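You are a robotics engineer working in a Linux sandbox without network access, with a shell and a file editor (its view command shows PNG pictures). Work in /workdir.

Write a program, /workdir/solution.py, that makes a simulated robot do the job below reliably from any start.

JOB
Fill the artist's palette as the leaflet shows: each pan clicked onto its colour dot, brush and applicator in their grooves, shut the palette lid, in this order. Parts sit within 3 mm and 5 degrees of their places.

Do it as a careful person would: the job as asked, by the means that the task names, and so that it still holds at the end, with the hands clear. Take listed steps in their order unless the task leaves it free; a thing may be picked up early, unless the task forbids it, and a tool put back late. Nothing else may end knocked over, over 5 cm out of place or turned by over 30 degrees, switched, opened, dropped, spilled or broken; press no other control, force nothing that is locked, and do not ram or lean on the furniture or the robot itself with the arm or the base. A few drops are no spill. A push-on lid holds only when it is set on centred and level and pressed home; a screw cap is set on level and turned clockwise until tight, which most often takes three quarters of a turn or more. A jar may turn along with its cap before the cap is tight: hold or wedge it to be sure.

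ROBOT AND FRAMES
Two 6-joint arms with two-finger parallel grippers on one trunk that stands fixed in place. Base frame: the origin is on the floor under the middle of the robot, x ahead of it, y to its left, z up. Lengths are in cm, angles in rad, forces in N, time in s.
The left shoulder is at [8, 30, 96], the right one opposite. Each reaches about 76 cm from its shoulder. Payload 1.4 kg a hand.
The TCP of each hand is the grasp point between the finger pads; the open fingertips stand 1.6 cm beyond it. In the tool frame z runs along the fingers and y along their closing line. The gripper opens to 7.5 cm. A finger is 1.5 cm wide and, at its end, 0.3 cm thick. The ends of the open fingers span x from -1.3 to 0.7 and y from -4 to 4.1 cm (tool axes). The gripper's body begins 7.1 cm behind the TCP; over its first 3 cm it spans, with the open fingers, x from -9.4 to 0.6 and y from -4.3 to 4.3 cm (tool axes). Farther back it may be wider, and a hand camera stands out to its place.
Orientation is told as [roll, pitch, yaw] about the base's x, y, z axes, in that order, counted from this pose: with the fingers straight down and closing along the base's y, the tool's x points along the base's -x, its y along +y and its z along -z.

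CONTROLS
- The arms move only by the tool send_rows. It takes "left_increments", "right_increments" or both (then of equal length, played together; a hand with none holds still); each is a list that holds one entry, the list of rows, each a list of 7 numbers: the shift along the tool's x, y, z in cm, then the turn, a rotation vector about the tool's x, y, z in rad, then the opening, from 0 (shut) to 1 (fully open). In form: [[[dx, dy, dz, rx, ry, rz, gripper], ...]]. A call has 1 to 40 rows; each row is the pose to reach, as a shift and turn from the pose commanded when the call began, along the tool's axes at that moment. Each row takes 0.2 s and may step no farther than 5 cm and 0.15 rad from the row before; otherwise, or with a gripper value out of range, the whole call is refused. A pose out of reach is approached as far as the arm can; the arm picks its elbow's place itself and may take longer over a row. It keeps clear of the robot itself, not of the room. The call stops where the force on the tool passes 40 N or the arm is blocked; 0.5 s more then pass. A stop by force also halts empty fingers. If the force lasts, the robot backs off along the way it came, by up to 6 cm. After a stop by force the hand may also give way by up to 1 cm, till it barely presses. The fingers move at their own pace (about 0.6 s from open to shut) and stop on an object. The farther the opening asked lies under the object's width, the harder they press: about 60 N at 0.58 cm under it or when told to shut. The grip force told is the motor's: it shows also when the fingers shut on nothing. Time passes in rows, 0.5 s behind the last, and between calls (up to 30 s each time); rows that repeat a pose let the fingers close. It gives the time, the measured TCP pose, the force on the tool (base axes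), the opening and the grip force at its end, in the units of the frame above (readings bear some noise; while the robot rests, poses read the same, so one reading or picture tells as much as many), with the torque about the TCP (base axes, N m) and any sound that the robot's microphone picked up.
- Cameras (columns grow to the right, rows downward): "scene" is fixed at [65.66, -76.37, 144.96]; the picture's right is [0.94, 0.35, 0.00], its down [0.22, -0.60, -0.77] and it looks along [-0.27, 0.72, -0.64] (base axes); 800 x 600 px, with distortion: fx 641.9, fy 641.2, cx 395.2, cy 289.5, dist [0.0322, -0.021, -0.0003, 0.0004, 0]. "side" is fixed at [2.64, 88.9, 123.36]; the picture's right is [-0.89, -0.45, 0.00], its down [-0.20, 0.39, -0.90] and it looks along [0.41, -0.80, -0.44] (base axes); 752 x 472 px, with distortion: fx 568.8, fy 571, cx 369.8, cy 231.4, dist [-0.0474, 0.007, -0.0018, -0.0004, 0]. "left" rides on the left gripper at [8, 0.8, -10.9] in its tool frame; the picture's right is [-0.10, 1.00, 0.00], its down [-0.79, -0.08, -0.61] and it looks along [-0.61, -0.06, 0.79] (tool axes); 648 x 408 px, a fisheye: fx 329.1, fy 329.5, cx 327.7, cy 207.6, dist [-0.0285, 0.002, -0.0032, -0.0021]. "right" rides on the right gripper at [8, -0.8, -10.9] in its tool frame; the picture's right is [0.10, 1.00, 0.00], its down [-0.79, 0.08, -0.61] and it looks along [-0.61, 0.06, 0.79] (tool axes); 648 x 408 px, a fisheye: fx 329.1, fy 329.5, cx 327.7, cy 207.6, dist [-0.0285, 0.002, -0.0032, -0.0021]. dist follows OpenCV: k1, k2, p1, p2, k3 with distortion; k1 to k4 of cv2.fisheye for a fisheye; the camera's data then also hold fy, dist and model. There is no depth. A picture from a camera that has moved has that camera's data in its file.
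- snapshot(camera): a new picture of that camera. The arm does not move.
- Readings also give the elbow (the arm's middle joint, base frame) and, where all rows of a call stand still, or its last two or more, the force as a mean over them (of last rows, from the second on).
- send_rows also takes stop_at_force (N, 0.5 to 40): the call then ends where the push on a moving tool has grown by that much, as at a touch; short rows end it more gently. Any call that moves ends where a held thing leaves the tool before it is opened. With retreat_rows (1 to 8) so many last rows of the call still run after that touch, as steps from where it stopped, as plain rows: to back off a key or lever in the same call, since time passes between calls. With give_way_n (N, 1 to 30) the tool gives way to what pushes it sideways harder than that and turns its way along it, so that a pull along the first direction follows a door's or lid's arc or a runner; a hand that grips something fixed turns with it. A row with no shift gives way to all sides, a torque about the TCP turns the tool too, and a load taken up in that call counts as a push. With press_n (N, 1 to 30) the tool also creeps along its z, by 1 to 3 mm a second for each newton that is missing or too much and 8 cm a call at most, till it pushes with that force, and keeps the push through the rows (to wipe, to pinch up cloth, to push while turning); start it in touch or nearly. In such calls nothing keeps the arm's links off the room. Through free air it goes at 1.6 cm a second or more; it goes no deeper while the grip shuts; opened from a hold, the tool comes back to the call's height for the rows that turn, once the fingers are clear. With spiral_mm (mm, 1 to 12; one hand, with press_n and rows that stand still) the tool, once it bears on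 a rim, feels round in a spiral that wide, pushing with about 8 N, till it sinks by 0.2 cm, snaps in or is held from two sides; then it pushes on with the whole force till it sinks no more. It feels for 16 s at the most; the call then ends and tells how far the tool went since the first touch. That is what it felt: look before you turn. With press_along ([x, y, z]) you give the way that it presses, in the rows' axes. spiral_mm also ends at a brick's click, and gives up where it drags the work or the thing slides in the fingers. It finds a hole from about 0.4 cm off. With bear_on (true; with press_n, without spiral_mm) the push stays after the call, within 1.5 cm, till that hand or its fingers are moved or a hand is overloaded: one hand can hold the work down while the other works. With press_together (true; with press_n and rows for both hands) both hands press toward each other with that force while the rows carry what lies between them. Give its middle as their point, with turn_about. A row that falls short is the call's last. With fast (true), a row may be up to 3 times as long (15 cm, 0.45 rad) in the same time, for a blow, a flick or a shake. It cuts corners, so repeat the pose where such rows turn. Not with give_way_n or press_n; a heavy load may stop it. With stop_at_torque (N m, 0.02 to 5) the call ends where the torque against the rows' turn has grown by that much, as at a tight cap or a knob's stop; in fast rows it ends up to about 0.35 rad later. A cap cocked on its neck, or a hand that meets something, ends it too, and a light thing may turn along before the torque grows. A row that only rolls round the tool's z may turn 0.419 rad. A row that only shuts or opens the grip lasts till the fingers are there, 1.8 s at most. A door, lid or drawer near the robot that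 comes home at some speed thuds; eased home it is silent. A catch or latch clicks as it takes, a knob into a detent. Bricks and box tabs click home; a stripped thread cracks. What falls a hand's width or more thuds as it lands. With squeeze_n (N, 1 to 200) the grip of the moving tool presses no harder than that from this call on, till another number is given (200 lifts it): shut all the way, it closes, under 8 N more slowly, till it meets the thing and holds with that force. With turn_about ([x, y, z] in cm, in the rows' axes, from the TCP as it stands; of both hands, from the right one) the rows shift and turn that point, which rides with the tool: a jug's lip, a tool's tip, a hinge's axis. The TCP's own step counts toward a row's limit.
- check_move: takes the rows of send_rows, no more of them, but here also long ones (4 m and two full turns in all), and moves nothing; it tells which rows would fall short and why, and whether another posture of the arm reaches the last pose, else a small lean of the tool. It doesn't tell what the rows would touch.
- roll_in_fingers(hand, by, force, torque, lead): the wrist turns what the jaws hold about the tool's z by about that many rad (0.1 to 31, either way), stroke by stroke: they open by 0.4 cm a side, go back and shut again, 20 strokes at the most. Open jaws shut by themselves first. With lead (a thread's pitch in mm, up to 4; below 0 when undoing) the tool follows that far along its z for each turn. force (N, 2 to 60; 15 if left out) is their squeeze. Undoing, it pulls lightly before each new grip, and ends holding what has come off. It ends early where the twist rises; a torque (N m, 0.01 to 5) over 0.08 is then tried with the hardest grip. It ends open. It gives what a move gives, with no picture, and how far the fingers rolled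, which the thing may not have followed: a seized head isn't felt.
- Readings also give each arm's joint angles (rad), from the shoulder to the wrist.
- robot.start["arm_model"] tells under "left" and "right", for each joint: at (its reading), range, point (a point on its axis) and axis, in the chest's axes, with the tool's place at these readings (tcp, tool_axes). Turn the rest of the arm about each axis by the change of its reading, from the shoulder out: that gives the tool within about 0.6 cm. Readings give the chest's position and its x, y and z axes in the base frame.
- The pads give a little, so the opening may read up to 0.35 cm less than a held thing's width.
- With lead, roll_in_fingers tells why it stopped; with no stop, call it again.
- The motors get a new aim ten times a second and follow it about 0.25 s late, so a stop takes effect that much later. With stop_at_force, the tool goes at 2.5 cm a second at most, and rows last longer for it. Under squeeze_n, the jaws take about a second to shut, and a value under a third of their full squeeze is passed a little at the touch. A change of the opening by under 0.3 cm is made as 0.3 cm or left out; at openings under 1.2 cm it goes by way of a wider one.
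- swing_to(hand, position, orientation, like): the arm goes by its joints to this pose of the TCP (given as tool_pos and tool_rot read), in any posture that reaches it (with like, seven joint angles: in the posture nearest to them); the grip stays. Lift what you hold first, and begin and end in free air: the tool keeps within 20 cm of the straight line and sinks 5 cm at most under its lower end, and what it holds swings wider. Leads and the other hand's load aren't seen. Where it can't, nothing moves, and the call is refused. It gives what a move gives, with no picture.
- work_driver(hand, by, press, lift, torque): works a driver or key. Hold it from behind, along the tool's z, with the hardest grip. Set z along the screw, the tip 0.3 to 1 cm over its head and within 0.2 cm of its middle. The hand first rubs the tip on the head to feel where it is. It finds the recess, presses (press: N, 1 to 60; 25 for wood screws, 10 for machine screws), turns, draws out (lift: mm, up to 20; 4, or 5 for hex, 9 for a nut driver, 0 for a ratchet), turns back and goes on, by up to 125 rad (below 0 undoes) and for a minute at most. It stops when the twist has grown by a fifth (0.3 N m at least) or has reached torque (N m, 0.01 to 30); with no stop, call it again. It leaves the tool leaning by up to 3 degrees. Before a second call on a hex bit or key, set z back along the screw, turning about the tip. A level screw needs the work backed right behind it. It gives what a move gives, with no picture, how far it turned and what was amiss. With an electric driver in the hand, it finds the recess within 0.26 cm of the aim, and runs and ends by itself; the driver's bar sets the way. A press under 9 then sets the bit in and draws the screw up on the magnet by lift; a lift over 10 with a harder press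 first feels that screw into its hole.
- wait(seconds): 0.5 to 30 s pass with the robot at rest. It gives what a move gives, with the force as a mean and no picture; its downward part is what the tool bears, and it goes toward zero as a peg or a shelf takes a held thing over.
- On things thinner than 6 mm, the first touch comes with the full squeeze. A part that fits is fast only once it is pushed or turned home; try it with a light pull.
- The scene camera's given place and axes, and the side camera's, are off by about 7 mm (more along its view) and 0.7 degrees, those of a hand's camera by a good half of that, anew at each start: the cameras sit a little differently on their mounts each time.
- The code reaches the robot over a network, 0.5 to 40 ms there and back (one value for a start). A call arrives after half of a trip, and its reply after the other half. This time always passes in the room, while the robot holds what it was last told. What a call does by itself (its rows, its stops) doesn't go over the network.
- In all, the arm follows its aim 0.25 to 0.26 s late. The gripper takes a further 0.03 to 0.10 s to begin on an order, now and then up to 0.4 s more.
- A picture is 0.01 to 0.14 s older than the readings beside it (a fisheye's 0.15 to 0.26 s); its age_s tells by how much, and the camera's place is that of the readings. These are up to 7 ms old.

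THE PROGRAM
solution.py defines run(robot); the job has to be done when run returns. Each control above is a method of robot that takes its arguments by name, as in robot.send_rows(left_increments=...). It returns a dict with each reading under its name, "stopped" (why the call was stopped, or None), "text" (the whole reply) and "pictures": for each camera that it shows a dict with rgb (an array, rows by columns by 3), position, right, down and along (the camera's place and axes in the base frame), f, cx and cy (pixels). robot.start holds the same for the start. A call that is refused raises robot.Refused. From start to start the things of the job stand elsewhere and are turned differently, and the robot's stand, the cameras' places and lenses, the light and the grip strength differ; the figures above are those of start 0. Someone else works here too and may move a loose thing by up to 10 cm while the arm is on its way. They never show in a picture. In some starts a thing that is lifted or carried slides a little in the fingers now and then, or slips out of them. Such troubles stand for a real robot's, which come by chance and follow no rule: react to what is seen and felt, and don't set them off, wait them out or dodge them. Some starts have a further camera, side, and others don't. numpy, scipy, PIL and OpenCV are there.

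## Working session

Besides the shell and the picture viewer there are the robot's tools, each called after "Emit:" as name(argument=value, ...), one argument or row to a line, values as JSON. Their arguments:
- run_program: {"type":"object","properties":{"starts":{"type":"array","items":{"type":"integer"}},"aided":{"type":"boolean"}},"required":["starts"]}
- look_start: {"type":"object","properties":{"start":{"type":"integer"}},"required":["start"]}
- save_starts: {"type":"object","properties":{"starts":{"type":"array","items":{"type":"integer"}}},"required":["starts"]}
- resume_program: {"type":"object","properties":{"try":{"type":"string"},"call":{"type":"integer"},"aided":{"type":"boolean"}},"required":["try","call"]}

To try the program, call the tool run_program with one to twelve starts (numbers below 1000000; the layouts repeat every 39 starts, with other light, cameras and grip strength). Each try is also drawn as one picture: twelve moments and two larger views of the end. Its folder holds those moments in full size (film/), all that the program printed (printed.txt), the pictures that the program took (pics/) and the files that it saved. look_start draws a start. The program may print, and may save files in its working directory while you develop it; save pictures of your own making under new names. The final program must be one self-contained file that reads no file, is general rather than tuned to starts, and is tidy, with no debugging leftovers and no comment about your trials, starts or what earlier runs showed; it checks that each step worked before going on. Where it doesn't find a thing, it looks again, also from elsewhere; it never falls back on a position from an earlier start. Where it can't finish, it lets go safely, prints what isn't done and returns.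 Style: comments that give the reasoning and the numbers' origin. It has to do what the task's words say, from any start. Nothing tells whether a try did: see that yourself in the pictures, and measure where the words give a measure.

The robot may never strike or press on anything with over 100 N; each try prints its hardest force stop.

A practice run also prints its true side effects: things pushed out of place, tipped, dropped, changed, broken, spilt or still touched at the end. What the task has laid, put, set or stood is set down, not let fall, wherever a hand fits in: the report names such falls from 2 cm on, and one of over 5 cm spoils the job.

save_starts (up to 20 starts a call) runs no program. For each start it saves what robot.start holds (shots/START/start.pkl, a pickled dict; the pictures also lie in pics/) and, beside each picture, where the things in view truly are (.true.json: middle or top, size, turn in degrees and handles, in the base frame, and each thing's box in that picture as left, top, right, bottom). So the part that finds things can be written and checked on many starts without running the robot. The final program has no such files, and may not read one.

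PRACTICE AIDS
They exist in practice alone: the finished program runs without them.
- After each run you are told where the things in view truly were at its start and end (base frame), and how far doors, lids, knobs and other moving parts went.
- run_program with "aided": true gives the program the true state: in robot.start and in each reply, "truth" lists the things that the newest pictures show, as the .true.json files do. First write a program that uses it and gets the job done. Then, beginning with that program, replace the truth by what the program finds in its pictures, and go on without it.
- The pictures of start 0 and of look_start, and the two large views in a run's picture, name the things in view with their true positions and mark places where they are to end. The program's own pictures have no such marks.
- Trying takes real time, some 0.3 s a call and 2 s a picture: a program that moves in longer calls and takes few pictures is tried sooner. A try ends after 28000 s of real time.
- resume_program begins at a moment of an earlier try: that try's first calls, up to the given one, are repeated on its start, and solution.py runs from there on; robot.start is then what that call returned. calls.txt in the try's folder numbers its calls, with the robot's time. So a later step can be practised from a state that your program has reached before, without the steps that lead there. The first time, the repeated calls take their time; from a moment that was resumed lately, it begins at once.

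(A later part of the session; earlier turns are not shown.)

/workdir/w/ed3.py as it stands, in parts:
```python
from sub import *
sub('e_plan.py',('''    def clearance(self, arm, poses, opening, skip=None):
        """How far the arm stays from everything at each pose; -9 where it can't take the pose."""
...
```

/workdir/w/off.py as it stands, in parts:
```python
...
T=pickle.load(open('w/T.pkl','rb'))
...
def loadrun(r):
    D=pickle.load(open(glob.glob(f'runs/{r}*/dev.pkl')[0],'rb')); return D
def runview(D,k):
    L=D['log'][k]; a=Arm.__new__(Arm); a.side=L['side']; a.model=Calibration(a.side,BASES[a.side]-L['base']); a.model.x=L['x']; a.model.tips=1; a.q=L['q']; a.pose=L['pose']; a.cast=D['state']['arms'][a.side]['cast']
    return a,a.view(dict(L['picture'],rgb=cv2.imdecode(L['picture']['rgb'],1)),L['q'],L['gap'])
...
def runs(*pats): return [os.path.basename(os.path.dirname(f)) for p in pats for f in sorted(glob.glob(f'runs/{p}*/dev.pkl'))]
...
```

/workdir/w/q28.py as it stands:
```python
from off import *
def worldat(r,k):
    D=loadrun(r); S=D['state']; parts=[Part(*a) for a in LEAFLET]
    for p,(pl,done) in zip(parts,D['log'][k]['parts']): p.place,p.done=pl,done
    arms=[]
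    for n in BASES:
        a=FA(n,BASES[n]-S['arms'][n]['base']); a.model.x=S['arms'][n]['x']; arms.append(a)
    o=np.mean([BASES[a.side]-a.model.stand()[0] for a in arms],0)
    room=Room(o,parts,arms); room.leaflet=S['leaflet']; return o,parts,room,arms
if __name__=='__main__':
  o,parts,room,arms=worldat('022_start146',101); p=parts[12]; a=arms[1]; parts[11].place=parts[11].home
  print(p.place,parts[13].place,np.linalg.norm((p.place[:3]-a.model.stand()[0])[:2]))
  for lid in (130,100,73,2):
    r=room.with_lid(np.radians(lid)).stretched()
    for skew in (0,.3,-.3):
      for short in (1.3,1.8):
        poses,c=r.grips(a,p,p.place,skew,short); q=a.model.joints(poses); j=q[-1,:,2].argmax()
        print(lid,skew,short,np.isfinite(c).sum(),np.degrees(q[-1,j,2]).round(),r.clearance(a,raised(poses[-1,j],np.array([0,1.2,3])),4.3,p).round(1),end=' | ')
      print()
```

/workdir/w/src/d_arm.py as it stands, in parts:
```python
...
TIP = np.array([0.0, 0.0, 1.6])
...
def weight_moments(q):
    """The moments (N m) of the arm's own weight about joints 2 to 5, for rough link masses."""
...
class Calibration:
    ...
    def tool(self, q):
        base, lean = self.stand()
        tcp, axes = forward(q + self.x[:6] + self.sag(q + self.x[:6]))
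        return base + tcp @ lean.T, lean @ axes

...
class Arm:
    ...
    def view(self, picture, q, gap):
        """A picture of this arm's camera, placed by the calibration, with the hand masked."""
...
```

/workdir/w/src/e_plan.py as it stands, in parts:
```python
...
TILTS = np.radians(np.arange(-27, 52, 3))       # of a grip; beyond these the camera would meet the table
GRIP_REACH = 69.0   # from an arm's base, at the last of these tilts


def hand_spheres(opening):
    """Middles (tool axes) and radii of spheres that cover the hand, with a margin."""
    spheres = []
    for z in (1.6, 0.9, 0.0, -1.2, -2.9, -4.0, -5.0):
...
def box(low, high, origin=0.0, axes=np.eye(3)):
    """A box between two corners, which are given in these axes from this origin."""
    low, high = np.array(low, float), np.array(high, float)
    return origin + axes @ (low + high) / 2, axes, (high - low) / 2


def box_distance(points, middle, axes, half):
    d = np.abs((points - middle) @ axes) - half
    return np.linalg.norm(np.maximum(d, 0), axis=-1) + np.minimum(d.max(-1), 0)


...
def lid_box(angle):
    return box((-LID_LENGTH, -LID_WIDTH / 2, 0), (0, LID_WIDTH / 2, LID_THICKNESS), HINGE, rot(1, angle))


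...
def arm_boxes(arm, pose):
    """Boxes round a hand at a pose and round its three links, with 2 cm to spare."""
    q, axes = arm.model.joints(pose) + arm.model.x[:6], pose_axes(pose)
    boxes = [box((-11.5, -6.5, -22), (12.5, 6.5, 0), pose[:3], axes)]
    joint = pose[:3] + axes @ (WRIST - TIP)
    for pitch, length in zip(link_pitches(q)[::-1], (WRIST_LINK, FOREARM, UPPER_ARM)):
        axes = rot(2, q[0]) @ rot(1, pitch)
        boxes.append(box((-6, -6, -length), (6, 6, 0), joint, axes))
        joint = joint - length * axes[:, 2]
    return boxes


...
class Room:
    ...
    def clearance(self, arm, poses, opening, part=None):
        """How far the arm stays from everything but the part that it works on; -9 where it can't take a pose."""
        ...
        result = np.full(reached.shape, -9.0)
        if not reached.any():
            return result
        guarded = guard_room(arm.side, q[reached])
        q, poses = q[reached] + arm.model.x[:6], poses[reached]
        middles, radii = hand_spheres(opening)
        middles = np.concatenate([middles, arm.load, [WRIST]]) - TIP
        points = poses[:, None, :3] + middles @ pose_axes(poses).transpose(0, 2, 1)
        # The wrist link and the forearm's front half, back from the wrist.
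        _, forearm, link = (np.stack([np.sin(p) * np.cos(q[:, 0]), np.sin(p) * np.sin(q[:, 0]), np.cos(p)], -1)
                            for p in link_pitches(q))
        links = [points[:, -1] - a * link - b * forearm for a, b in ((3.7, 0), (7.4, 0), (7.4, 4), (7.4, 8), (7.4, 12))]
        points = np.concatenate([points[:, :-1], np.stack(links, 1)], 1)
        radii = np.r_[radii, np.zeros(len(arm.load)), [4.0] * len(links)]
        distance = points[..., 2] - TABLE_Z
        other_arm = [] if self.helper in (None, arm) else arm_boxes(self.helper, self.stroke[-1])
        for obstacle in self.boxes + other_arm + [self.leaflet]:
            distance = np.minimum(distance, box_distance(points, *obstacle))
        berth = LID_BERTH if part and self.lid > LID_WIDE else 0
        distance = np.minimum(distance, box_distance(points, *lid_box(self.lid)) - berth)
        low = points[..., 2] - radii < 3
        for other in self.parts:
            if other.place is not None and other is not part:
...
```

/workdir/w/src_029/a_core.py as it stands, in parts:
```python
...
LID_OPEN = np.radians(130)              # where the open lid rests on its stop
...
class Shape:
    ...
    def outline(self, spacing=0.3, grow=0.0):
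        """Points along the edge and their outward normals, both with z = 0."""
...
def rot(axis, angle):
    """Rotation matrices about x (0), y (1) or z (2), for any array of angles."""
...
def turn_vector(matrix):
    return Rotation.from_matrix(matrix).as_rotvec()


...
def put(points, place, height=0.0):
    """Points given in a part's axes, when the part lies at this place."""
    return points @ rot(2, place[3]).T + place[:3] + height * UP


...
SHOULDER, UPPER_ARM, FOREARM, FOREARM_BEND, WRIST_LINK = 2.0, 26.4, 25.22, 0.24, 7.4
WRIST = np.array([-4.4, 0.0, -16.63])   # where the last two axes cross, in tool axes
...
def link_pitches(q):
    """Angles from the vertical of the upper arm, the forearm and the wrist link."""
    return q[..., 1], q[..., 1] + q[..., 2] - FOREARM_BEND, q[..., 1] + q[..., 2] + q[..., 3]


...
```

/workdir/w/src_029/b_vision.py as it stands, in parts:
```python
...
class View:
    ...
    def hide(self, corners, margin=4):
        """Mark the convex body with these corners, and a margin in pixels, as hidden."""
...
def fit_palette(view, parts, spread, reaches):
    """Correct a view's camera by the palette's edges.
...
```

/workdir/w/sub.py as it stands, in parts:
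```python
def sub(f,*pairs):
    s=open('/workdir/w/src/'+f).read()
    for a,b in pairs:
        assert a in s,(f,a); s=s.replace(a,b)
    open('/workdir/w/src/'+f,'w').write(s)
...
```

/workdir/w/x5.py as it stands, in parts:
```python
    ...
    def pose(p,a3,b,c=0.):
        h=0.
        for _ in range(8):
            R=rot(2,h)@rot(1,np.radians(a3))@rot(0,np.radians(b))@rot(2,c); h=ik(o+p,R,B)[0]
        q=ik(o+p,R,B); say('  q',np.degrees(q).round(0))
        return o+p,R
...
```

View /workdir/w/m.png

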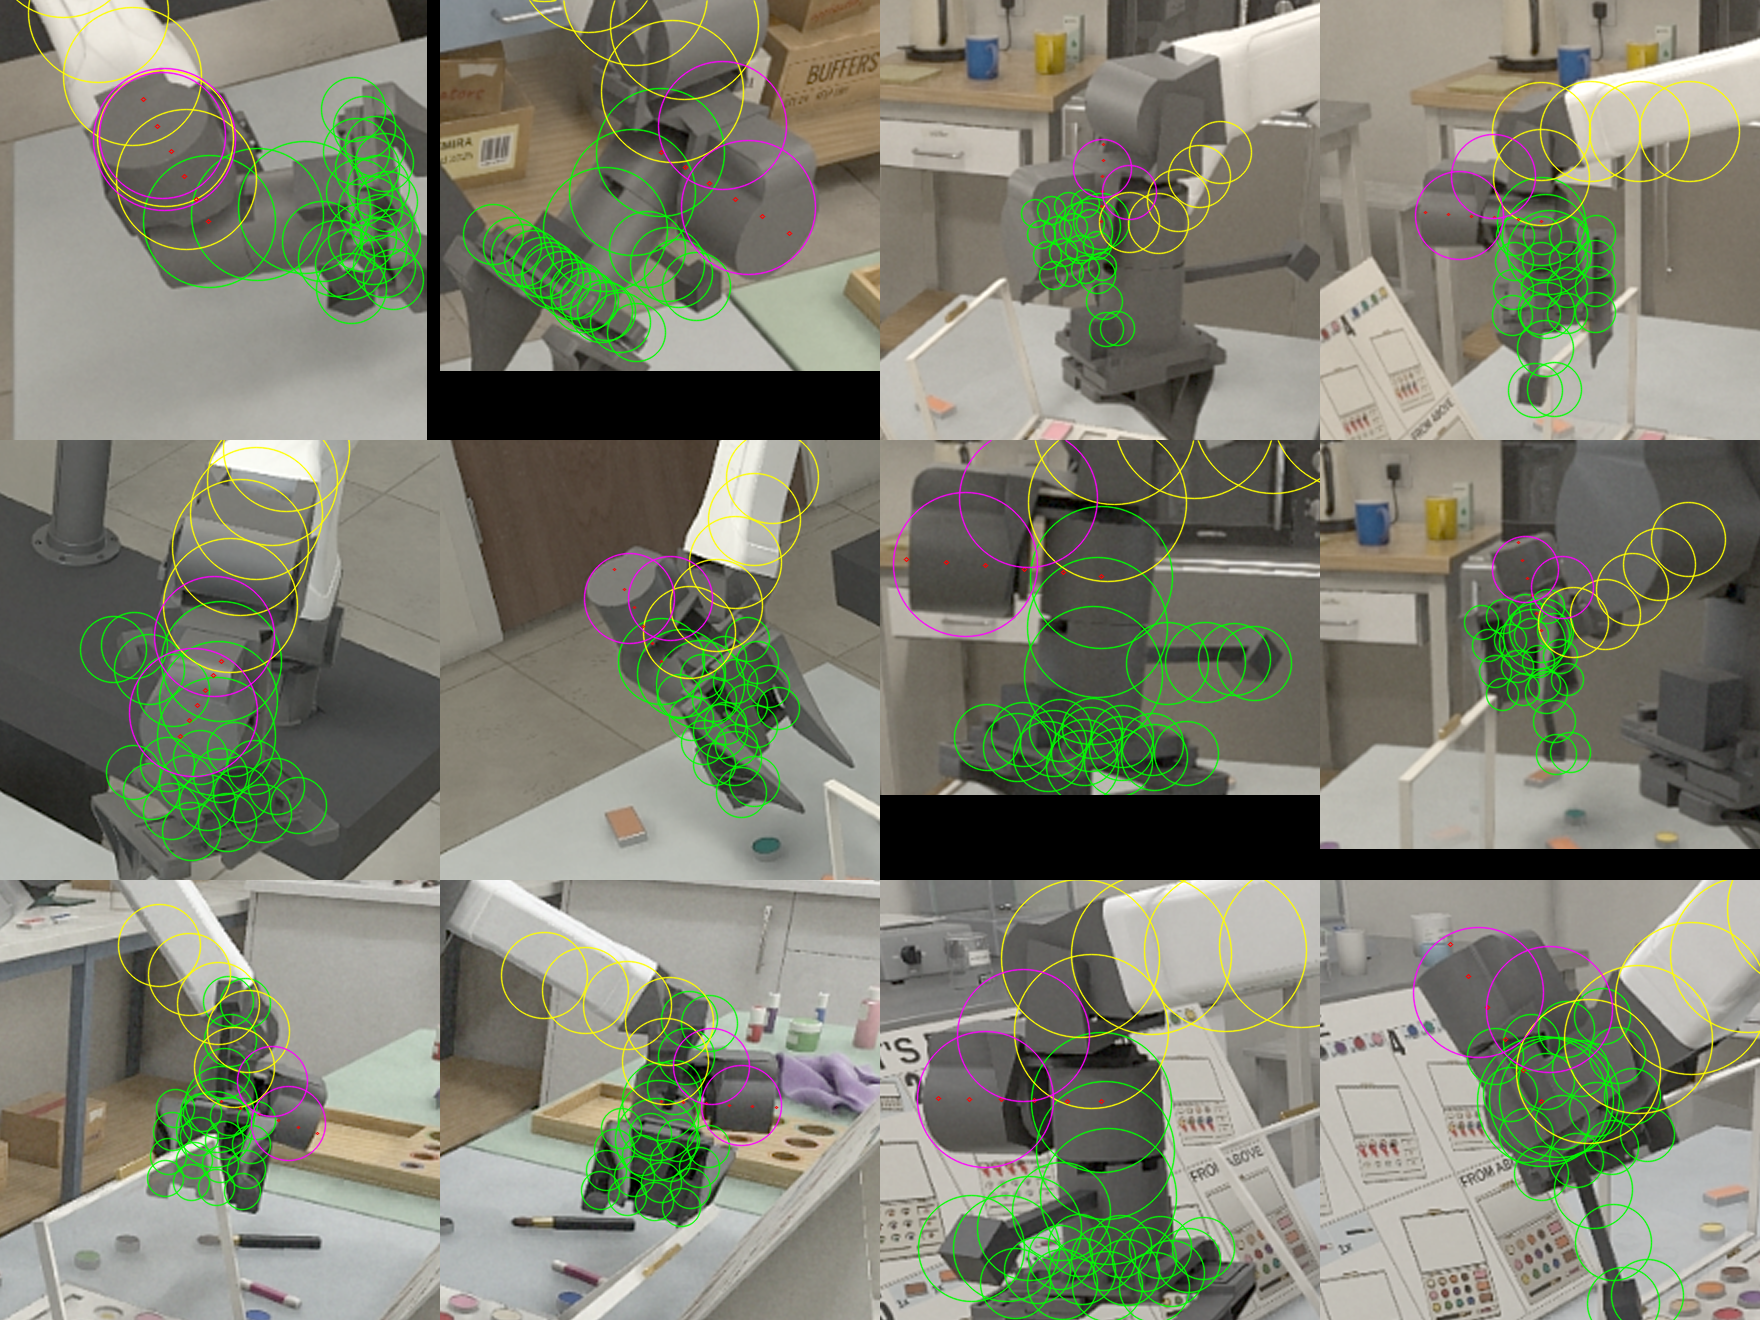

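```bash
cd /workdir/w && cat > ed41.py <<'E'
from sub import *
sub('e_plan.py',
("""        # The wrist link and the forearm's front half, back from the wrist.
        _, forearm, link = (np.stack([np.sin(p) * np.cos(q[:, 0]), np.sin(p) * np.sin(q[:, 0]), np.cos(p)], -1)
                            for p in link_pitches(q))
        links = [points[:, -1] - a * link - b * forearm for a, b in ((3.7, 0), (7.4, 0), (7.4, 4), (7.4, 8), (7.4, 12))]
        points = np.concatenate([points[:, :-1], np.stack(links, 1)], 1)
        radii = np.r_[radii, np.zeros(len(arm.load)), [4.0] * len(links)]
""","""        _, forearm, link = link_pitches(q)
        pitches, heading = np.stack([link - np.pi / 2, link + np.pi, forearm + np.pi], 1), q[:, :1]
        ways = np.stack([np.sin(pitches) * np.cos(heading), np.sin(pitches) * np.sin(heading), np.cos(pitches)], -1)
        points = np.concatenate([points[:, :-1], points[:, -1:] + ARM_SPHERES @ ways], 1)
        radii = np.r_[radii, np.zeros(len(arm.load)), [ARM_RADIUS] * len(ARM_SPHERES)]
"""),
("""GRIP_REACH = 69.0   # from an arm's base, at the last of these tilts
""","""GRIP_REACH = 69.0   # from an arm's base, at the last of these tilts
# Spheres round the motor that juts 9.6 cm out from the wrist, round the wrist link and the
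# forearm's front half. From the wrist they lie so far out, up that link and up the forearm.
ARM_SPHERES = np.array([(6.8, 0, 0), (6.8, 2.2, 0), (0, 3.7, 0), *((0, 7.4, up) for up in (0, 4, 8, 12))])
ARM_RADIUS = 4.0
"""),
("""    for pitch, length in zip(link_pitches(q)[::-1], (WRIST_LINK, FOREARM, UPPER_ARM)):
""","""    boxes.append(box((-11.6, -5, -6.5), (0, 5, 5), joint, rot(2, q[0]) @ rot(1, link_pitches(q)[2])))
    for pitch, length in zip(link_pitches(q)[::-1], (WRIST_LINK, FOREARM, UPPER_ARM)):
"""),
("Boxes round a hand at a pose and round its three links, with 2 cm to spare.","Boxes round a hand at a pose, round its wrist's motor and its three links, with 2 cm to spare."))
E
python ed41.py; cat > q44.py <<'E'
from q28 import *
from multiprocessing import Pool
def motor(a,q):
    qq=q+a.model.x[:6]; tcp,axes=a.model.tool(q); W=tcp+axes@WRIST; X=rot(2,qq[0])@rot(1,link_pitches(qq)[2])
    t=np.linspace(0,6.28,16); return W+np.array([(x,2.85*np.cos(u),2.85*np.sin(u)) for x in (-4.5,-7,-9.6) for u in t])@X.T
def job(r):
    D=loadrun(r)
    if len(D['log'])<40: return ''
    o,parts,room,arms=worldat(r,30); out=[]
    for k,L in enumerate(D['log'][22:-3],22):
        a=arms[L['side']=='right']; P=motor(a,L['q']); dl=box_distance(P,*lid_box(LID_OPEN)).min(); df=box_distance(P,*room.leaflet).min()
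        if min(dl,df)<1: out.append(f'{k}:{dl:.1f}/{df:.1f}')
    return r+' '+' '.join(out) if out else ''
for t in Pool(2).imap(job,runs('029','030','032','033','034')):
    if t: print(t[:300])
r='036_start232'; D=loadrun(r)
m=[m for m in D['moves'] if len(m['load']) and m['lid']<2 and len(m['poses'])>12][0]; o,parts,room,arms=worldat(r,m['k']-1); a=arms[1]; a.load=m['load']; room.lid=m['lid']; parts[6].place=None
print(room.clearance(a,m['poses'][:36],0).round(1))
E
python q44.py
```

```text
033_start205 75:17.3/0.8
[ 2.2  3.4  3.4  3.4  2.1  1.   1.   1.5  1.5  1.4  1.7  2.5  3.2  3.   2.7  2.4  2.2  2.   1.9  1.9  1.9  0.3 -1.6 -3.4 -4.  -2.9 -1.6 -0.3  1.3  2.9  3.1  3.1  3.1  3.1  3.1  3.1]
```

```bash
cd /workdir/w && timeout 570 python p8.py > p8_new.txt; cut -c1-250 p8_new.txt
```

```text
0 8s tilt6 relay39 LID100 relay30/-0/0.3 LID130
1 15s tilt9 relay12 relay39/-0/0.2 relay9/0/0.2
2 30s tilt30 LID85 relay48 LID130 relay15 relay39 relay0 relay15 relay-6/0/0.9 relay18/0/0.3
3 15s tilt12 relay27 relay-18 relay-3/-0/0.1 relay-6/0/0.1
4 5s tilt3 relay-6/0/0.1
5 9s tilt24 relay45 relay33 relay24 relay15/-0/0.3 relay15/0/0.3
6 30s tilt27 relay42 relay6 relay33 LID14r relay33 LID130 relay27 relay6/0/0.1
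7 14s tilt30 relay6 relay12 relay51
8 8s tilt3 relay6 relay0 relay33/-0/0.3
9 6s tilt6 
10 43s tilt3 relay48 LID73 relay51 LID130
11 42s tilt18 relay42 relay24 relay15 LID14r [blue pan [16. -6.] l rake [-3. -1.] [   4.   37. -101.]] relay36 LID130 relay45/17/1.6 relay15/0/0.3 relay-15/-17/0.3
12 10s tilt33 relay48 relay9 relay6 relay27 relay12 relay33/-0/0.3
13 19s tilt3 LID100 relay24/0/0.3 LID130 relay-21/-0/0.3
14 13s tilt33 relay12 relay0 relay30 relay15 relay48/0/0.2 relay21/0/0.3
15 4s tilt24 relay15/0/0.3
16 10s tilt3 relay42 relay0 relay27 relay33 relay21/-0/0.3 relay-3/-0/0.1 relay30/-0/0.7
17 6s tilt18 relay0 relay15 relay-9/-0/0.2
18 18s tilt15 LID100 relay36 LID130 relay0 relay51/0/0.2 relay30/0/0.3
19 16s tilt33 relay0 relay6 relay45 relay39/0/0.2 relay30/0/1.3 relay-24/17/0.3
20 10s tilt21 relay51 relay33 relay18/0/1.3
21 8s tilt3 LID100 relay30 LID130 LID85 relay33 LID130
22 38s tilt18 relay0 LID73 relay36/-0/0.2 LID130 relay-3/0/0.1
23 45s tilt6 relay39 relay6 relay36 LID100 [orange blusher [ 22. -22.] r rake [-4.  2.] [41. 57. 52.]] relay48/0/0.2 LID130
24 28s tilt18 relay0 LID85 relay27 LID130 LID100 relay51 LID130
25 5s tilt9 
26 34s tilt33 relay3 relay39 LID14l [purple pan [ 21. -23.] r rake [-4.  0.] [ 37.  63. -67.]] relay51 LID130 LID14r [yellow pan [ 19. -14.] l rake [1. 3.] [-26.  64.  61.]] FAIL yellow pan [ 20. -12.] LID130 relay36 relay27/-0/0.3 relay18/0/0.3
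27 25s tilt6 relay6 relay0 LID14r [purple pan [ 20. -16.] l rake [-2.  2.] [  3.  43. -55.]] relay39 LID130 relay9/-0/0.2 relay24/0/0.3 relay3/-0/0.1
28 25s tilt33 relay9 relay6 relay6 LID85 relay48 LID130 relay48/0/0.2
29 41s tilt33 relay0 relay0 relay0 LID100 relay51/0/1.1 LID130 relay51/-0/1.1 relay15/-0/0.3
30 5s tilt21 relay0 relay-6/0/0.1
31 5s tilt12 relay0 relay39
32 4s tilt3 relay-6/0/0.1
33 12s tilt6 relay30 relay0 relay36/0/0.2 relay-3/0/0.1
34 25s tilt15 relay0 relay33 LID85 relay48 LID130
35 5s tilt3 
36 24s tilt3 relay39 relay0 LID73 relay51 LID130 relay24/-0/0.3 relay39/0/1.2 relay-3/0/0.1
37 7s tilt12 relay9 LID85 relay-27 LID130
38 4s tilt6 relay18 relay12/0/1.2
```

```bash
cd /workdir && for r in 033_start206 033_start209; do echo == $r; grep -B7 -A4 "SETBACK" runs/$r/dev.txt | grep -v "palette share\|picture" | cut -c1-210; done
```

```text
== 033_start206
  held at [-0.48  0.16  0.5  -0.33] share 0.80 inhand [ 0.   -0.   -0.    0.09] model [-0.41  0.25  0.29] 
~  released after 13: err [ 0.12  0.04  0.   -0.  ] share 0.36 
~  settle err [-0.1   0.05 -0.07  0.3 ] lag [ 0.08  0.49  0.04 -0.    0.08  0.3 ]
~  push 16 heard 
STOP stopped in row 5 (left hand): the force on the tool passed its limit at 40 N (the readings F [0.9, -1.6, 1.5]
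SETBACK brown blusher: the left arm did not get there: stopped in row 5 (left hand): the force on the tool passed its limit at 40 N (the readings are from after the stop); the commanded pose is now the measured
brown blusher: left [ -4. -19.] tilt 3 skew 0.00 to [-18.95 -10.  ] t=1486
~  settle err [ 0.03  0.05  0.03 -0.05] lag [ 0.    0.42  0.23 -0.2   0.05  0.18]
~  spot moved [-0.39 -0.08 -0.    0.11] 
--
applicator: left [ 8. 13.] tilt 18 skew -0.30 to [-18.71 -10.  ] t=1610
~  settle err [-0.31 -0.14 -0.77  0.03] lag [ 0.07 -0.46  0.41 -0.38  0.    0.27]
~  spot moved [ 0.17 -0.02  0.   -0.01] [vs truth [ 1.08  0.24 -0.02] a0.3 tilt 0]
~  settle err [0.03 0.03 0.29 0.09] lag [ 0.11  0.03  0.09 -0.32  0.2   0.38]
~  settle err [-0.06  0.01 -0.32  0.02] lag [ 0.04 -0.83  0.95 -0.96  0.02  0.34]
~  settle err [ 0.08  0.02  0.12 -0.03] lag [ 0.14  0.03  0.09 -0.1   0.36  0.37]
SETBACK applicator: the fingers are 0.0 cm apart, not 1.1 
applicator: left [ 8. 13.] tilt 18 skew -0.30 to [-18.71 -10.  ] t=1640
~  settle err [-0.6  -0.11 -0.54 -0.11] lag [ 0.16 -0.16 -0.69 -0.48  0.28  0.28]
  spot moved [ 0.71 -0.11 -0.   -0.  ] [vs truth [ 1.29  0.33 -0.02] a0.1 tilt 0]
== 033_start209
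  held at [-0.01 -0.08  0.5  -0.27] share 0.56 inhand [-0.09  0.   -0.   -0.06] model [ 0.09 -0.15  0.17] [vs truth [-0.16 -0.13  0.05] a-0.3 tilt 1]
~  released after 8: err [-0.09 -0.04 -0.   -0.02] share 0.57 [vs truth [-0.44 -0.09 -0.15] a0.7 tilt 13]
~  settle err [0.06 0.02 0.   0.04] lag [ 0.09  0.43  0.1  -0.2   0.03 -0.  ]
~  push 16 heard 
STOP stopped in row 10 (left hand): the arm was blocked (hand on something outside); the comman F [-3.4, 1.9, 3.8]
SETBACK pink blusher: the left arm did not get there: stopped in row 10 (left hand): the arm was blocked (hand on something outside); the commanded pose is now the measured one 
pink blusher: left [  4. -19.] tilt 33 skew 0.00 to [-13.82 -40.18] t=1144
~  settle err [-0.06 -0.14  0.07  0.15] lag [ 0.29  0.57 -0.06 -0.06  0.26  0.29]
~  spot moved [-0.19  0.17 -0.   -0.01] [vs truth [-0.63  0.07 -0.05] a-0.1 tilt 13]
--
~  released after 5: err [-0.1  -0.08 -0.    0.01] share 0.69 [vs truth [-0.14 -0.53 -0.33] a0.4 tilt 4]
~  settle err [-0.03 -0.07  0.12 -0.2 ] lag [ 0.15  0.41  0.3  -0.37 -0.01  0.06]
  stick proud 0.34 [vs truth [-0.04 -0.45 -0.22] a0.0 tilt 4]
SETBACK applicator: it has not gone home 
applicator: left [ -8. -18.] tilt 6 skew 0.00 to [-18.9 -10. ] t=1603
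~  settle err [ 0.1  -0.01 -0.02  0.24] lag [ 0.19  0.25  0.55 -0.32  0.32  0.33]
~  spot moved [ 0.1   0.34 -0.   -0.  ] [vs truth [-0.04 -0.19 -0.13] a0.2 tilt 4]
```

```bash
cd /workdir && r=033_start206; n=$(grep -n "brown blusher: " runs/$r/dev.txt | head -1 | cut -d: -f1); sed -n "$n,+95p" runs/$r/dev.txt | grep -v "picture\|settle err" | cut -c1-170 | head -60;  echo; grep "^model" -A1 runs/$r/dev.txt | cut -c1-200
```

```text
brown blusher: left [ -7. -32.] tilt -3 skew 0.00 to home t=1265
  spot moved [ 0.56 -0.46  0.    0.01] 
brown blusher: left [ -7. -33.] tilt -9 skew 0.00 to home t=1271
~  spot moved [ 0.11  0.   -0.    0.  ] 
~  gripped gap 2.62 miss [-0.04  0.    0.01]
~  palette share 0.26 0.92
~  held at [-0.42  0.21  0.82 -0.71] share 0.85 inhand [-0.06 -0.   -0.11 -0.24] model [-0.46  0.2   0.03] 
~  palette share 0.20 0.91
~  held at [-0.27  0.19  0.57 -0.29] share 0.91 inhand [ 0.02 -0.   -0.05 -0.08] model [-0.61  0.33 -0.01] 
  palette share 0.20 0.13
~  held at [ 0.59 -0.35  0.81  0.45] share 0.94 inhand [ 0.01 -0.   -0.04 -0.03] model [-0.  0.  0.] 
~  palette share 0.25 0.93
~  held at [-0.37  0.04  0.91 -0.25] share 0.85 inhand [ 0.    0.   -0.01  0.11] model [-0.41  0.15  0.03] 
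~  palette share 0.26 0.91
~  held at [-0.25  0.24  0.57 -0.11] share 0.93 inhand [ 0.    0.   -0.   -0.09] model [-0.58  0.3   0.  ] 
  palette share 0.18 0.23
~  held at [ 0.56 -0.33  1.04  0.81] share 0.94 inhand [ 0.    0.   -0.01 -0.02] model [-0.  0.  0.] 
~  palette share 0.24 0.93
~  held at [-0.37  0.14  0.6  -0.63] share 0.85 inhand [-0.    0.   -0.    0.01] model [-0.4   0.15  0.02] 
~  palette share 0.19 0.90
~  held at [-0.28  0.12  0.68 -0.27] share 0.94 inhand [-0.    0.    0.    0.02] model [-0.59  0.28  0.01] 
  palette share 0.22 0.19
~  held at [ 0.7  -0.34  1.13  0.37] share 0.87 inhand [ 0.    0.   -0.01  0.  ] model [-0.  0.  0.] 
~  palette share 0.18 0.93
~  held at [-0.43  0.21  1.   -0.32] share 0.83 inhand [ 0.   -0.    0.   -0.04] model [-0.46  0.2   0.02] 
  palette share 0.21 0.28
~  held at [ 0.45 -0.12  0.8   0.4 ] share 0.85 inhand [-0.04 -0.   -0.1   0.06] model [-0.  0.  0.] 

model left off [-0.03  0.54  0.01  5.15  0.25  0.11] base [ 2.17 -0.1  -0.38] lean [ 0.03 -1.29] mount [ 0.06 -0.58 -0.31] [ 0.04 -0.57 -0.06] sag [0.06 0.09 0.55 1.59]
   resid tip [0.03 0.03 0.06] rot [0.08 0.13 0.06] tips [-0.01 -0.72 -0.61 -0.89]
--
model right off [ 0.18  0.43 -0.17 -2.94  0.45 -0.81] base [-1.13 -0.14  0.24] lean [ 0.05 -1.13] mount [-0.34 -0.31 -0.09] [-0.14 -0.17 -0.04] sag [0.05 0.09 0.32 1.58]
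   resid tip [0.04 0.03 0.07] rot [0.08 0.1  0.07] tips [-0.15  0.   -0.56  0.35]
```

```bash
cd /workdir && r=033_start209; n=$(grep -n "pink blusher: " runs/$r/dev.txt | head -1 | cut -d: -f1); sed -n "$n,+70p" runs/$r/dev.txt | grep -v "picture\|settle err" | cut -c1-170 | head -34;  echo; grep "^model" -A1 runs/$r/dev.txt | cut -c1-200
```

```text
pink blusher: left [-15. -41.] tilt 33 skew 0.00 to home t=1031
~  spot moved [ 0.05  0.19 -0.   -0.  ] [vs truth [-0.07  0.15  0.05] a0.2 tilt 0]
~  gripped gap 4.7 miss [-0.24 -0.   -0.41]
~  palette share 0.75 0.75
~  held at [ 0.21 -0.13  0.68  0.03] share 0.82 inhand [0.24 0.   0.02 0.01] model [ 0.03 -0.1   0.02] [vs truth [-0.04 -0.08  0.03] a0.0 tilt 0]
~  palette share 0.73 0.70
~  held at [0.06 0.06 0.79 0.19] share 0.90 inhand [ 0.01  0.   -0.01  0.06] model [ 0.05 -0.08  0.04] [vs truth [ 0.01 -0.09 -0.06] a0.2 tilt 0]
~  palette share 0.75 0.73
~  held at [-0.06 -0.04  0.91 -0.2 ] share 0.71 inhand [ 0.   -0.   -0.    0.06] model [ 0.05 -0.1   0.03] [vs truth [-0.01 -0.09 -0.04] a-0.2 tilt 0]
~  palette share 0.73 0.75
  bearing at -0.05 [vs truth [ 0.02 -0.15 -0.  ] a-0.1 tilt 0]
  held at [-0.03 -0.1   0.5  -0.08] share 0.85 inhand [-0.09 -0.   -0.   -0.02] model [ 0.05 -0.14  0.19] [vs truth [-0.08 -0.15  0.05] a-0.1 tilt 0]
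~  palette share 0.73 0.73
~  held at [ 0.03  0.06  0.48 -0.32] share 0.81 inhand [ 0.07  0.   -0.03  0.04] model [ 0.05 -0.1   0.02] [vs truth [-0.02 -0.09  0.03] a-0.3 tilt 0]
~  palette share 0.75 0.76
  bearing at -0.02 [vs truth [-0.04 -0.08  0.03] a0.0 tilt 1]
  held at [ 0.12 -0.03  0.5   0.12] share 0.63 inhand [-0.09 -0.   -0.    0.11] model [ 0.1  -0.12  0.16] [vs truth [-0.13 -0.08  0.05] a0.1 tilt 1]
~  palette share 0.74 0.73
~  held at [ 0.04 -0.09  0.83 -0.14] share 0.87 inhand [ 0.03  0.   -0.01  0.05] model [ 0.03 -0.09  0.03] [vs truth [-0.11 -0.14 -0.02] a-0.1 tilt 0]
~  palette share 0.75 0.74
  bearing at -0.02 [vs truth [-0.07 -0.13  0.03] a-0.2 tilt 1]
  held at [-0.01 -0.08  0.5  -0.27] share 0.56 inhand [-0.09  0.   -0.   -0.06] model [ 0.09 -0.15  0.17] [vs truth [-0.16 -0.13  0.05] a-0.3 tilt 1]
~  palette share 0.77 0.79
~  released after 8: err [-0.09 -0.04 -0.   -0.02] share 0.57 [vs truth [-0.44 -0.09 -0.15] a0.7 tilt 13]
~  push 16 heard 
STOP stopped in row 10 (left hand): the arm was blocked (hand on something outside); the comman F [-3.4, 1.9, 3.8]
SETBACK pink blusher: the left arm did not get there: stopped in row 10 (left hand): the arm was blocked (hand on something outside); the commanded pose is now the measur
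pink blusher: left [  4. -19.] tilt 33 skew 0.00 to [-13.82 -40.18] t=1144
~  spot moved [-0.19  0.17 -0.   -0.01] [vs truth [-0.63  0.07 -0.05] a-0.1 tilt 13]
~  gripped gap 4.7 miss [ 0.08  0.   -0.19]
pink blusher: left [-14. -40.] tilt 30 skew 0.00 to home t=1174
  spot moved [ 0.49 -0.29  0.    0.  ] [vs truth [-0.16  0.06  0.05] a0.2 tilt 0]

model left off [-0.8   0.17 -0.47 -0.32 -2.58  1.29] base [-0.16 -0.42 -0.01] lean [-0.02 -0.98] mount [ 0.31  0.3  -0.24] [-0.08 -0.21 -0.02] sag [0.04 0.14 0.49 1.76]
   resid tip [0.02 0.04 0.06] rot [0.08 0.11 0.11] tips [-0.1  -1.14 -0.42 -0.31]
--
model right off [-0.65  0.3   1.1   1.18 -2.08 -0.21] base [ 0.74 -0.44 -0.01] lean [-0.13 -1.23] mount [ 0.44 -0.51 -0.06] [-0.11  0.17  0.2 ] sag [ 0.05 -0.04  0.67  0.89]
   resid tip [0.05 0.04 0.06] rot [0.07 0.08 0.08] tips [ 0.24 -0.86 -0.33 -0.13]
```

```bash
cd /workdir && r=033_start206; awk '/^[a-z].*: (left|right) \[/{h=$0} /held at/{if(h){match($0,/model \[[^]]*\]/); print substr(h,1,62), substr($0,RSTART,RLENGTH); h=""}}' runs/$r/dev.txt; n=$(grep -n "^applicator: " runs/$r/dev.txt | head -1 | cut -d: -f1); sed -n "$n,+50p" runs/$r/dev.txt | cut -c1-150 | head -44
```

```text
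cream pan: left [-10.  11.] tilt 0 skew 0.00 to home t=80 model [-0.33  0.05  0.09]
beige pan: left [-19. -23.] tilt 0 skew 0.00 to home t=256 model [-0.26  0.04  0.12]
orange pan: left [ 3. 19.] tilt 0 skew 0.00 to home t=308 model [-0.26  0.04  0.13]
brown pan: left [-19.   0.] tilt -3 skew 0.00 to home t=368 model [-0.24  0.07  0.14]
pink pan: left [-19.  -5.] tilt 0 skew 0.00 to home t=482 model [-0.25  0.01  0.08]
red pan: left [-19.  -5.] tilt 0 skew 0.00 to home t=639 model [-0.28  0.03  0.08]
purple pan: left [-17. -15.] tilt 3 skew 0.00 to home t=687 model [-0.26  0.08  0.08]
black pan: left [-5. 29.] tilt 3 skew 0.00 to home t=727 model [-0.26  0.09  0.11]
yellow pan: left [-19. -45.] tilt -12 skew 0.00 to home t=781 model [-0.27  0.02  0.06]
green pan: left [-21.  16.] tilt 0 skew 0.00 to home t=821 model [-0.06  0.01  0.07]
teal pan: left [-19. -10.] tilt 0 skew 0.00 to home t=860 model [-0.08 -0.01  0.09]
blue pan: left [-19.  -5.] tilt 0 skew 0.00 to home t=1057 model [-0.17  0.05  0.08]
pink blusher: left [-19. -15.] tilt -18 skew 0.00 to home t=11 model [-0.44 -0.    0.11]
orange blusher: left [-15. -37.] tilt 12 skew 0.00 to home t=1 model [-0.28  0.05  0.09]
brown blusher: left [ -7. -33.] tilt -9 skew 0.00 to home t=12 model [-0.46  0.2   0.03]
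brown blusher: left [-19. -10.] tilt 3 skew -0.00 to home t=15 model [-0.04  0.01  0.1 ]
brush: left [-9. 16.] tilt 0 skew -0.00 to home t=1568 model [ 0.03 -0.07  0.01]
applicator: left [-19. -10.] tilt 0 skew -0.00 to home t=1700 model [ 0.02 -0.05  0.07]
applicator: left [ 8. 13.] tilt 18 skew -0.30 to [-18.71 -10.  ] t=1610
~  settle err [-0.31 -0.14 -0.77  0.03] lag [ 0.07 -0.46  0.41 -0.38  0.    0.27]
~  picture 135 t=1619 real=1264
~  spot moved [ 0.17 -0.02  0.   -0.01] [vs truth [ 1.08  0.24 -0.02] a0.3 tilt 0]
~  settle err [0.03 0.03 0.29 0.09] lag [ 0.11  0.03  0.09 -0.32  0.2   0.38]
~  settle err [-0.06  0.01 -0.32  0.02] lag [ 0.04 -0.83  0.95 -0.96  0.02  0.34]
~  settle err [ 0.08  0.02  0.12 -0.03] lag [ 0.14  0.03  0.09 -0.1   0.36  0.37]
SETBACK applicator: the fingers are 0.0 cm apart, not 1.1 
applicator: left [ 8. 13.] tilt 18 skew -0.30 to [-18.71 -10.  ] t=1640
~  settle err [-0.6  -0.11 -0.54 -0.11] lag [ 0.16 -0.16 -0.69 -0.48  0.28  0.28]
~  picture 136 t=1647 real=1277
  spot moved [ 0.71 -0.11 -0.   -0.  ] [vs truth [ 1.29  0.33 -0.02] a0.1 tilt 0]
applicator: left [ 9. 13.] tilt -15 skew -0.30 to [-18.82  -9.82] t=1647
~  settle err [0.71 0.01 0.89 0.08] lag [ 0.21  0.19  0.17 -0.3   0.55  0.39]
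~  picture 137 t=1658 real=1282
  spot: applicator not there False
search: missing [('applicator', False)] unseen 45
~  settle err [ 0.07 -0.02 -0.42 -0.22] lag [ 0.18 -0.42  0.16 -0.12  0.35  0.15]
~  picture 138 t=1666 real=1287
search: missing [] unseen 28
~parts: applicator [ 7.8 11.9]
parts off: 
applicator: left [ 8. 12.] tilt 21 skew -0.30 to [-18.72 -10.  ] t=1666
~  settle err [ 0.07 -0.03  0.35  0.12] lag [ 0.13  0.22 -0.33  0.12  0.13  0.26]
~  picture 139 t=1673 real=1291
  spot moved [ 0.46  0.32  0.   -0.01] [vs truth [ 0.73  0.26 -0.02] a0.1 tilt 0]
~  settle err [0.2  0.07 0.44 0.18] lag [ 0.09  0.29  0.53 -0.45  0.18  0.41]
~  settle err [-0.2  -0.04 -0.17 -0.24] lag [ 0.11  0.34  0.06 -0.34  0.14  0.17]
~  settle err [ 0.11  0.02 -0.01 -0.03] lag [ 0.08  0.25  0.21 -0.17  0.09  0.11]
~  gripped gap 1.01 miss [ 0.01 -0.   -0.43]
~  settle err [-0.03  0.03 -0.   -0.09] lag [ 0.15  0.22  0.28 -0.35  0.22  0.05]
applicator: left [-19. -10.] tilt 0 skew -0.00 to home t=1700
~  settle err [ 0.09  0.02 -0.04  0.15] lag [ 0.04  0.4  -0.04  0.23  0.22  0.09]
~  picture 140 t=1704 real=1308
~  spot moved [-0.34  0.06 -0.   -0.01] [vs truth [ 0.01 -0.09 -0.03] a-0.6 tilt 0]
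~  settle err [-0.1   0.03  0.09 -0.06] lag [ 0.08  0.28  0.38 -0.58  0.22  0.06]
~  gripped gap 1.01 miss [-0.18  0.   -0.12]
~  settle err [ 0.   -0.1  -0.05 -0.08] lag [ 0.16  0.4   0.08 -0.1   0.15  0.06]
~  picture 141 t=1718 real=1316
~  palette share 0.93 0.93
~  held at [ 0.03 -0.13  0.82 -0.11] share 32.09 inhand [-0.02 -0.    0.    0.  ] model [ 0.02 -0.05  0.07] [vs truth [-0.01 -0.18 -0.01] a-0.1 tilt 1
~  settle err [-0.04  0.06  0.02 -0.03] lag [ 0.13  0.31  0.27 -0.45  0.16  0.01]
~  settle err [ 0.01 -0.07 -0.04  0.28] lag [ 0.17  0.28  0.26 -0.25  0.15  0.33]
~  settle err [ 0.04  0.06  0.01 -0.42] lag [ 0.15  0.56 -0.23  0.18  0.26 -0.11]
```

```bash
cd /workdir && cat runs/03[2346]*/dev.txt | grep -c "palette share"; for r in runs/029* runs/03[02346]*; do [ -f $r/dev.txt ] && awk -v r=$r '/palette share/{a=$(NF-1);b=$NF; if(a<0.55&&b<0.55) s=s" "a"/"b} END{if(s)print r,s}' $r/dev.txt; done; sed -n '/^def fit_palette/,/^def [a-z_]*(/p' w/src/b_vision.py; sed -n '/^def fit_edges/,/^def [a-z_]*(/p' w/src/b_vision.py; grep -n "^def " w/src/b_vision.py w/src/c_detect.py
```

```text
2084
runs/033_start206  0.20/0.13 0.18/0.23 0.22/0.19 0.21/0.28
def fit_palette(view, parts, spread, reaches):
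    """Correct a view's camera by the palette's edges.

    Gives the corrected view, the correction that the picture alone asks for with
    its covariance, and the share of the expected edges that were found in place.
    """
    points, normals, contrasts = palette_edges(view, parts)
    if len(points) < 40:
        return view, None, None, 0.0
    x, information, gradient, good = fit_edges(
        view, lambda x: (view.moved(x), points), lambda x: (normals, contrasts), np.repeat(spread, 3), reaches)
    covariance = np.linalg.inv(information + np.diag(np.repeat([3.0, 0.2], 3) ** -2.0))
    return view.moved(x), x + covariance @ gradient, covariance, good.mean()


def palette_template(parts, step, filled=False):
def fit_edges(view, predict, edges_of, spread, reaches):
    """Move a model onto the picture's edges, by robust Gauss-Newton steps.

    predict(x) gives the view and the points for parameters x, edges_of(x) the
    normals and contrasts, spread the parameters' prior standard deviations.
    Gives x, the picture's information matrix and gradient, and which edges fit.
    """
    x = np.zeros(len(spread))
    for reach in reaches:
        now, points = predict(x)
        across, edges, found = find_edges(now, points, *edges_of(x), reach)

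        def misses(trial):
            seen_from, moved_points = predict(trial)
            return np.sum(across * (edges - seen_from.project(moved_points)), 1)

        slope = np.stack([(misses(x) - misses(x + 1e-4 * e)) / 1e-4 for e in np.eye(len(x))], 1)
        for scale in (0.8, 0.4, 0.25, 0.25):
            miss = misses(x)
            # Neighbouring edge points err together, so each counts as good to 0.6 px only.
            weight = found / (1 + (miss / (scale * reach)) ** 2) ** 2 / 0.6 ** 2
            information, gradient = slope.T @ (weight[:, None] * slope), slope.T @ (weight * miss)
            step = np.linalg.solve(information + np.diag(spread ** -2.0), gradient - x / spread ** 2)
            x = x + step
    return x, information, gradient - information @ step, found & (np.abs(misses(x)) < 0.9)


BRIGHTER = unit(np.ones(3))
WHITE = np.array([1.41, 1.36, 1.29])    # the palette's colour over the table's


def face_contrast(part):
w/src/b_vision.py:56:def as_told(picture, origin):
w/src/b_vision.py:62:def balanced(picture, cast):
w/src/b_vision.py:67:def sample(image, pixels):
w/src/b_vision.py:74:def grid(area, z, step):
w/src/b_vision.py:80:def find_edges(view, points, normals, contrasts, reach):
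w/src/b_vision.py:105:def fit_edges(view, predict, edges_of, spread, reaches):
w/src/b_vision.py:136:def face_contrast(part):
w/src/b_vision.py:147:def face_outline(part, place, eye):
w/src/b_vision.py:161:def palette_edges(view, parts):
w/src/b_vision.py:202:def fit_palette(view, parts, spread, reaches):
w/src/b_vision.py:217:def palette_template(parts, step, filled=False):
w/src/b_vision.py:229:def search_palette(view, parts, reach, heights, yaws):
w/src/b_vision.py:251:def locate_leaflet(views, parts):
w/src/b_vision.py:275:def on_lid(points, angles):
w/src/b_vision.py:280:def locate_lid(views):
w/src/b_vision.py:304:def locate_fingertips(views, opening):
w/src/b_vision.py:330:def fingertips(opening):
w/src/c_detect.py:3:def colour_cast(view):
w/src/c_detect.py:12:def tones(ratios):
w/src/c_detect.py:18:def hand_shade(view, points):
w/src/c_detect.py:23:def mismatch(tone, part, shade, brightness_spread=0.08):
w/src/c_detect.py:37:def sharpness(view, points, normal=UP):
w/src/c_detect.py:43:def slide_stick(view, part, place, reach):
w/src/c_detect.py:59:def fit_part(view, part, place, spread, reaches):
w/src/c_detect.py:80:def face_share(view, part, place):
w/src/c_detect.py:94:def face_tone(view, part, place):
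w/src/c_detect.py:110:def has_ferrule(view, place):
w/src/c_detect.py:125:def confirm(view, part, place, look_alikes=(), expected=False):
w/src/c_detect.py:149:def find_parts(view, parts, area=TABLE, on_palette=False):
w/src/c_detect.py:212:def name_sightings(sightings, last_places):
```

```bash
cd /workdir/w && grep -B1 "^  palette share 0.[12]" ../runs/033_start206/dev.txt | grep picture; cat > q45.py <<'E'
from q28 import *
def prep(D,k):
    o,parts,room,arms=worldat(r,k); a,v=runview(D,k); h=[h for h in D['held'] if h['k']==k][0]; p=[p for p in parts if p.name==h['name']][0]
    v=a.view(dict(D['log'][k]['picture'],rgb=cv2.imdecode(D['log'][k]['picture']['rgb'],1)),a.q,D['log'][k]['gap']+.9)
    v.hide(np.concatenate([put(p.kind.body.outline(0.8, 0.3)[0], h['expected'], z) for z in (0, p.kind.height)])); return a,v,parts
r='033_start206'; D=loadrun(r)
TI=[((0.3,0.006),(10,6,4,3,2,2)),((0.6,0.02),(20,14,10,6,4,3,2,2)),((0.5,0.015),(16,10,6,4,3,2,2)),((0.3,0.006),(18,12,8,5,3,2,2))]
for h in [h for h in D['held'] if h['name']=='brown blusher'][:12]:
    k=h['k']; a,v,parts=prep(D,k); out=[]
    tip=a.model.tool(a.q); tip=tip[0]+tip[1]@TIP
    for s,re in TI:
        f,_,_,sh=fit_palette(v,parts,np.array(s),re); out.append(f"{sh:.2f} {(f.position+f.axes@v.axes.T@(tip-v.position)-tip).round(2)}")
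    print(k,' | '.join(out))
E
python q45.py
```

```text
~  picture 111 t=1318 real=1049
~  picture 114 t=1365 real=1084
~  picture 117 t=1412 real=1119
~  picture 119 t=1444 real=1143
109 0.92 [-0.46  0.2   0.03] | 0.93 [-0.46  0.2   0.03] | 0.92 [-0.46  0.2   0.03] | 0.91 [-0.46  0.2   0.03]
110 0.91 [-0.61  0.33 -0.01] | 0.90 [-0.61  0.33 -0.  ] | 0.91 [-0.61  0.33 -0.01] | 0.90 [-0.61  0.33 -0.01]
111 0.13 [-0.02  0.23 -0.52] | 0.87 [-0.83  0.46 -0.06] | 0.87 [-0.83  0.46 -0.06] | 0.83 [-0.83  0.46 -0.06]
112 0.91 [-0.41  0.15  0.03] | 0.94 [-0.41  0.16  0.03] | 0.91 [-0.41  0.16  0.03] | 0.92 [-0.41  0.15  0.03]
113 0.92 [-0.58  0.3   0.  ] | 0.91 [-0.59  0.3   0.  ] | 0.91 [-0.59  0.3   0.  ] | 0.90 [-0.58  0.3   0.  ]
114 0.23 [-0.14  0.28 -0.11] | 0.85 [-0.78  0.41  0.01] | 0.85 [-0.78  0.41  0.01] | 0.86 [-0.78  0.41  0.01]
115 0.92 [-0.4   0.15  0.02] | 0.91 [-0.4   0.15  0.02] | 0.91 [-0.4   0.15  0.02] | 0.93 [-0.4   0.15  0.02]
116 0.91 [-0.59  0.28  0.01] | 0.90 [-0.59  0.28  0.01] | 0.90 [-0.59  0.28  0.01] | 0.90 [-0.59  0.28  0.01]
117 0.19 [-0.18  0.32 -0.14] | 0.83 [-0.8   0.44 -0.02] | 0.84 [-0.8   0.44 -0.02] | 0.84 [-0.8   0.43 -0.02]
118 0.92 [-0.46  0.2   0.02] | 0.92 [-0.46  0.2   0.02] | 0.91 [-0.46  0.2   0.02] | 0.92 [-0.46  0.2   0.01]
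119 0.28 [-0.33  0.22 -0.63] | 0.88 [-0.64  0.33  0.02] | 0.89 [-0.64  0.32  0.02] | 0.88 [-0.63  0.32  0.02]
120 0.90 [-0.46  0.2   0.05] | 0.91 [-0.46  0.2   0.05] | 0.90 [-0.46  0.2   0.05] | 0.91 [-0.46  0.2   0.05]
```

```bash
cd /workdir/w && cat >> q45.py <<'E'
print()
for h in [h for h in D['held'] if h['name']=='brown blusher'][:13]:
    k=h['k']; a,v,parts=prep(D,k)
    f,_,_,sh=fit_palette(v,parts,np.array(TI[2][0]),TI[2][1]); R=rot(2,-a.q[0])
    print(k,np.degrees(a.q).round(2),np.degrees(a.q[1:4].sum()).round(2),'true turn',np.degrees(R@turn_vector(f.axes@v.axes.T)).round(2),'cam shift',(R@(f.position-v.position)).round(2), 'aim',a.pose.round(2), weight_moments(a.q+a.model.x[:6]).round(2))
E
python q45.py | tail -13
```

```text
109 [-36.92  70.57  39.72  69.57  -6.88  52.67] 179.86 true turn [-0.09 -0.29 -0.46] cam shift [-0.52 -0.07  0.01] aim [ -4.2  -18.3    0.99  -1.57  -0.16   0.  ] [13.01  5.04 -0.14  0.07]
110 [-36.71  72.81  35.57  71.64  -6.57  52.45] 180.01 true turn [-0.12 -0.36 -0.43] cam shift [-0.73 -0.04 -0.04] aim [ -3.74 -18.55   1.06  -1.56  -0.16   0.  ] [13.12  5.06 -0.14  0.07]
111 [-36.75  73.86  32.82  73.    -6.73  52.04] 179.67 true turn [-0.09 -0.18 -0.37] cam shift [-0.95 -0.08 -0.08] aim [ -3.59 -18.66   1.15  -1.56  -0.16   0.  ] [13.18  5.08 -0.13  0.07]
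112 [-36.89  69.71  40.83  68.78  -6.61  52.32] 179.33 true turn [-0.11 -0.3  -0.4 ] cam shift [-0.46 -0.07  0.  ] aim [ -4.2  -18.33   1.18  -1.56  -0.16   0.  ] [12.97  5.05 -0.13  0.07]
113 [-36.65  72.23  36.65  71.01  -6.68  52.36] 179.88 true turn [-0.08 -0.26 -0.38] cam shift [-0.68 -0.07 -0.02] aim [ -3.79 -18.48   1.16  -1.56  -0.16   0.  ] [13.09  5.06 -0.14  0.07]
114 [-36.76  73.42  33.14  73.03  -6.84  51.65] 179.58 true turn [-0.04 -0.3  -0.41] cam shift [-0.91 -0.1  -0.01] aim [ -3.62 -18.62   1.19  -1.56  -0.16   0.  ] [13.17  5.08 -0.13  0.07]
115 [-36.93  69.51  41.99  67.85  -6.94  52.53] 179.34 true turn [-0.04 -0.29 -0.41] cam shift [-0.45 -0.08 -0.  ] aim [ -4.2  -18.32   1.2   -1.56  -0.16   0.  ] [12.95  5.04 -0.13  0.07]
116 [-36.74  72.11  36.61  71.09  -6.59  52.44] 179.8 true turn [-0.14 -0.28 -0.4 ] cam shift [-0.67 -0.07 -0.02] aim [ -3.8  -18.47   1.18  -1.56  -0.16   0.  ] [13.09  5.06 -0.14  0.07]
117 [-36.61  73.43  32.8   73.14  -6.57  52.31] 179.37 true turn [-0.12 -0.27 -0.4 ] cam shift [-0.93 -0.07 -0.04] aim [ -3.61 -18.6    1.18  -1.56  -0.16   0.  ] [13.17  5.09 -0.13  0.07]
118 [-36.8   70.02  40.04  69.65  -6.66  52.45] 179.71 true turn [-0.11 -0.26 -0.32] cam shift [-0.52 -0.07 -0.01] aim [ -4.2  -18.32   1.2   -1.57  -0.16   0.  ] [12.99  5.05 -0.14  0.07]
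119 [-36.65  72.6   35.08  72.06  -6.66  52.25] 179.74 true turn [-0.12 -0.35 -0.44] cam shift [-0.75 -0.07 -0.01] aim [ -3.74 -18.52   1.18  -1.56  -0.16   0.  ] [13.12  5.07 -0.14  0.07]
120 [-36.87  69.97  39.71  69.54  -6.68  52.46] 179.22 true turn [-0.14 -0.35 -0.37] cam shift [-0.54 -0.06  0.02] aim [ -4.2  -18.37   1.3   -1.57  -0.16   0.  ] [13.    5.06 -0.12  0.07]
121 [-36.93  69.98  41.64  67.88  -6.47  52.38] 179.5 true turn [ 0.07 -0.15 -0.42] cam shift [-0.48 -0.04  0.29] aim [ -4.2  -18.37   0.16  -1.57  -0.16   0.  ] [12.97  5.03 -0.13  0.07]
```

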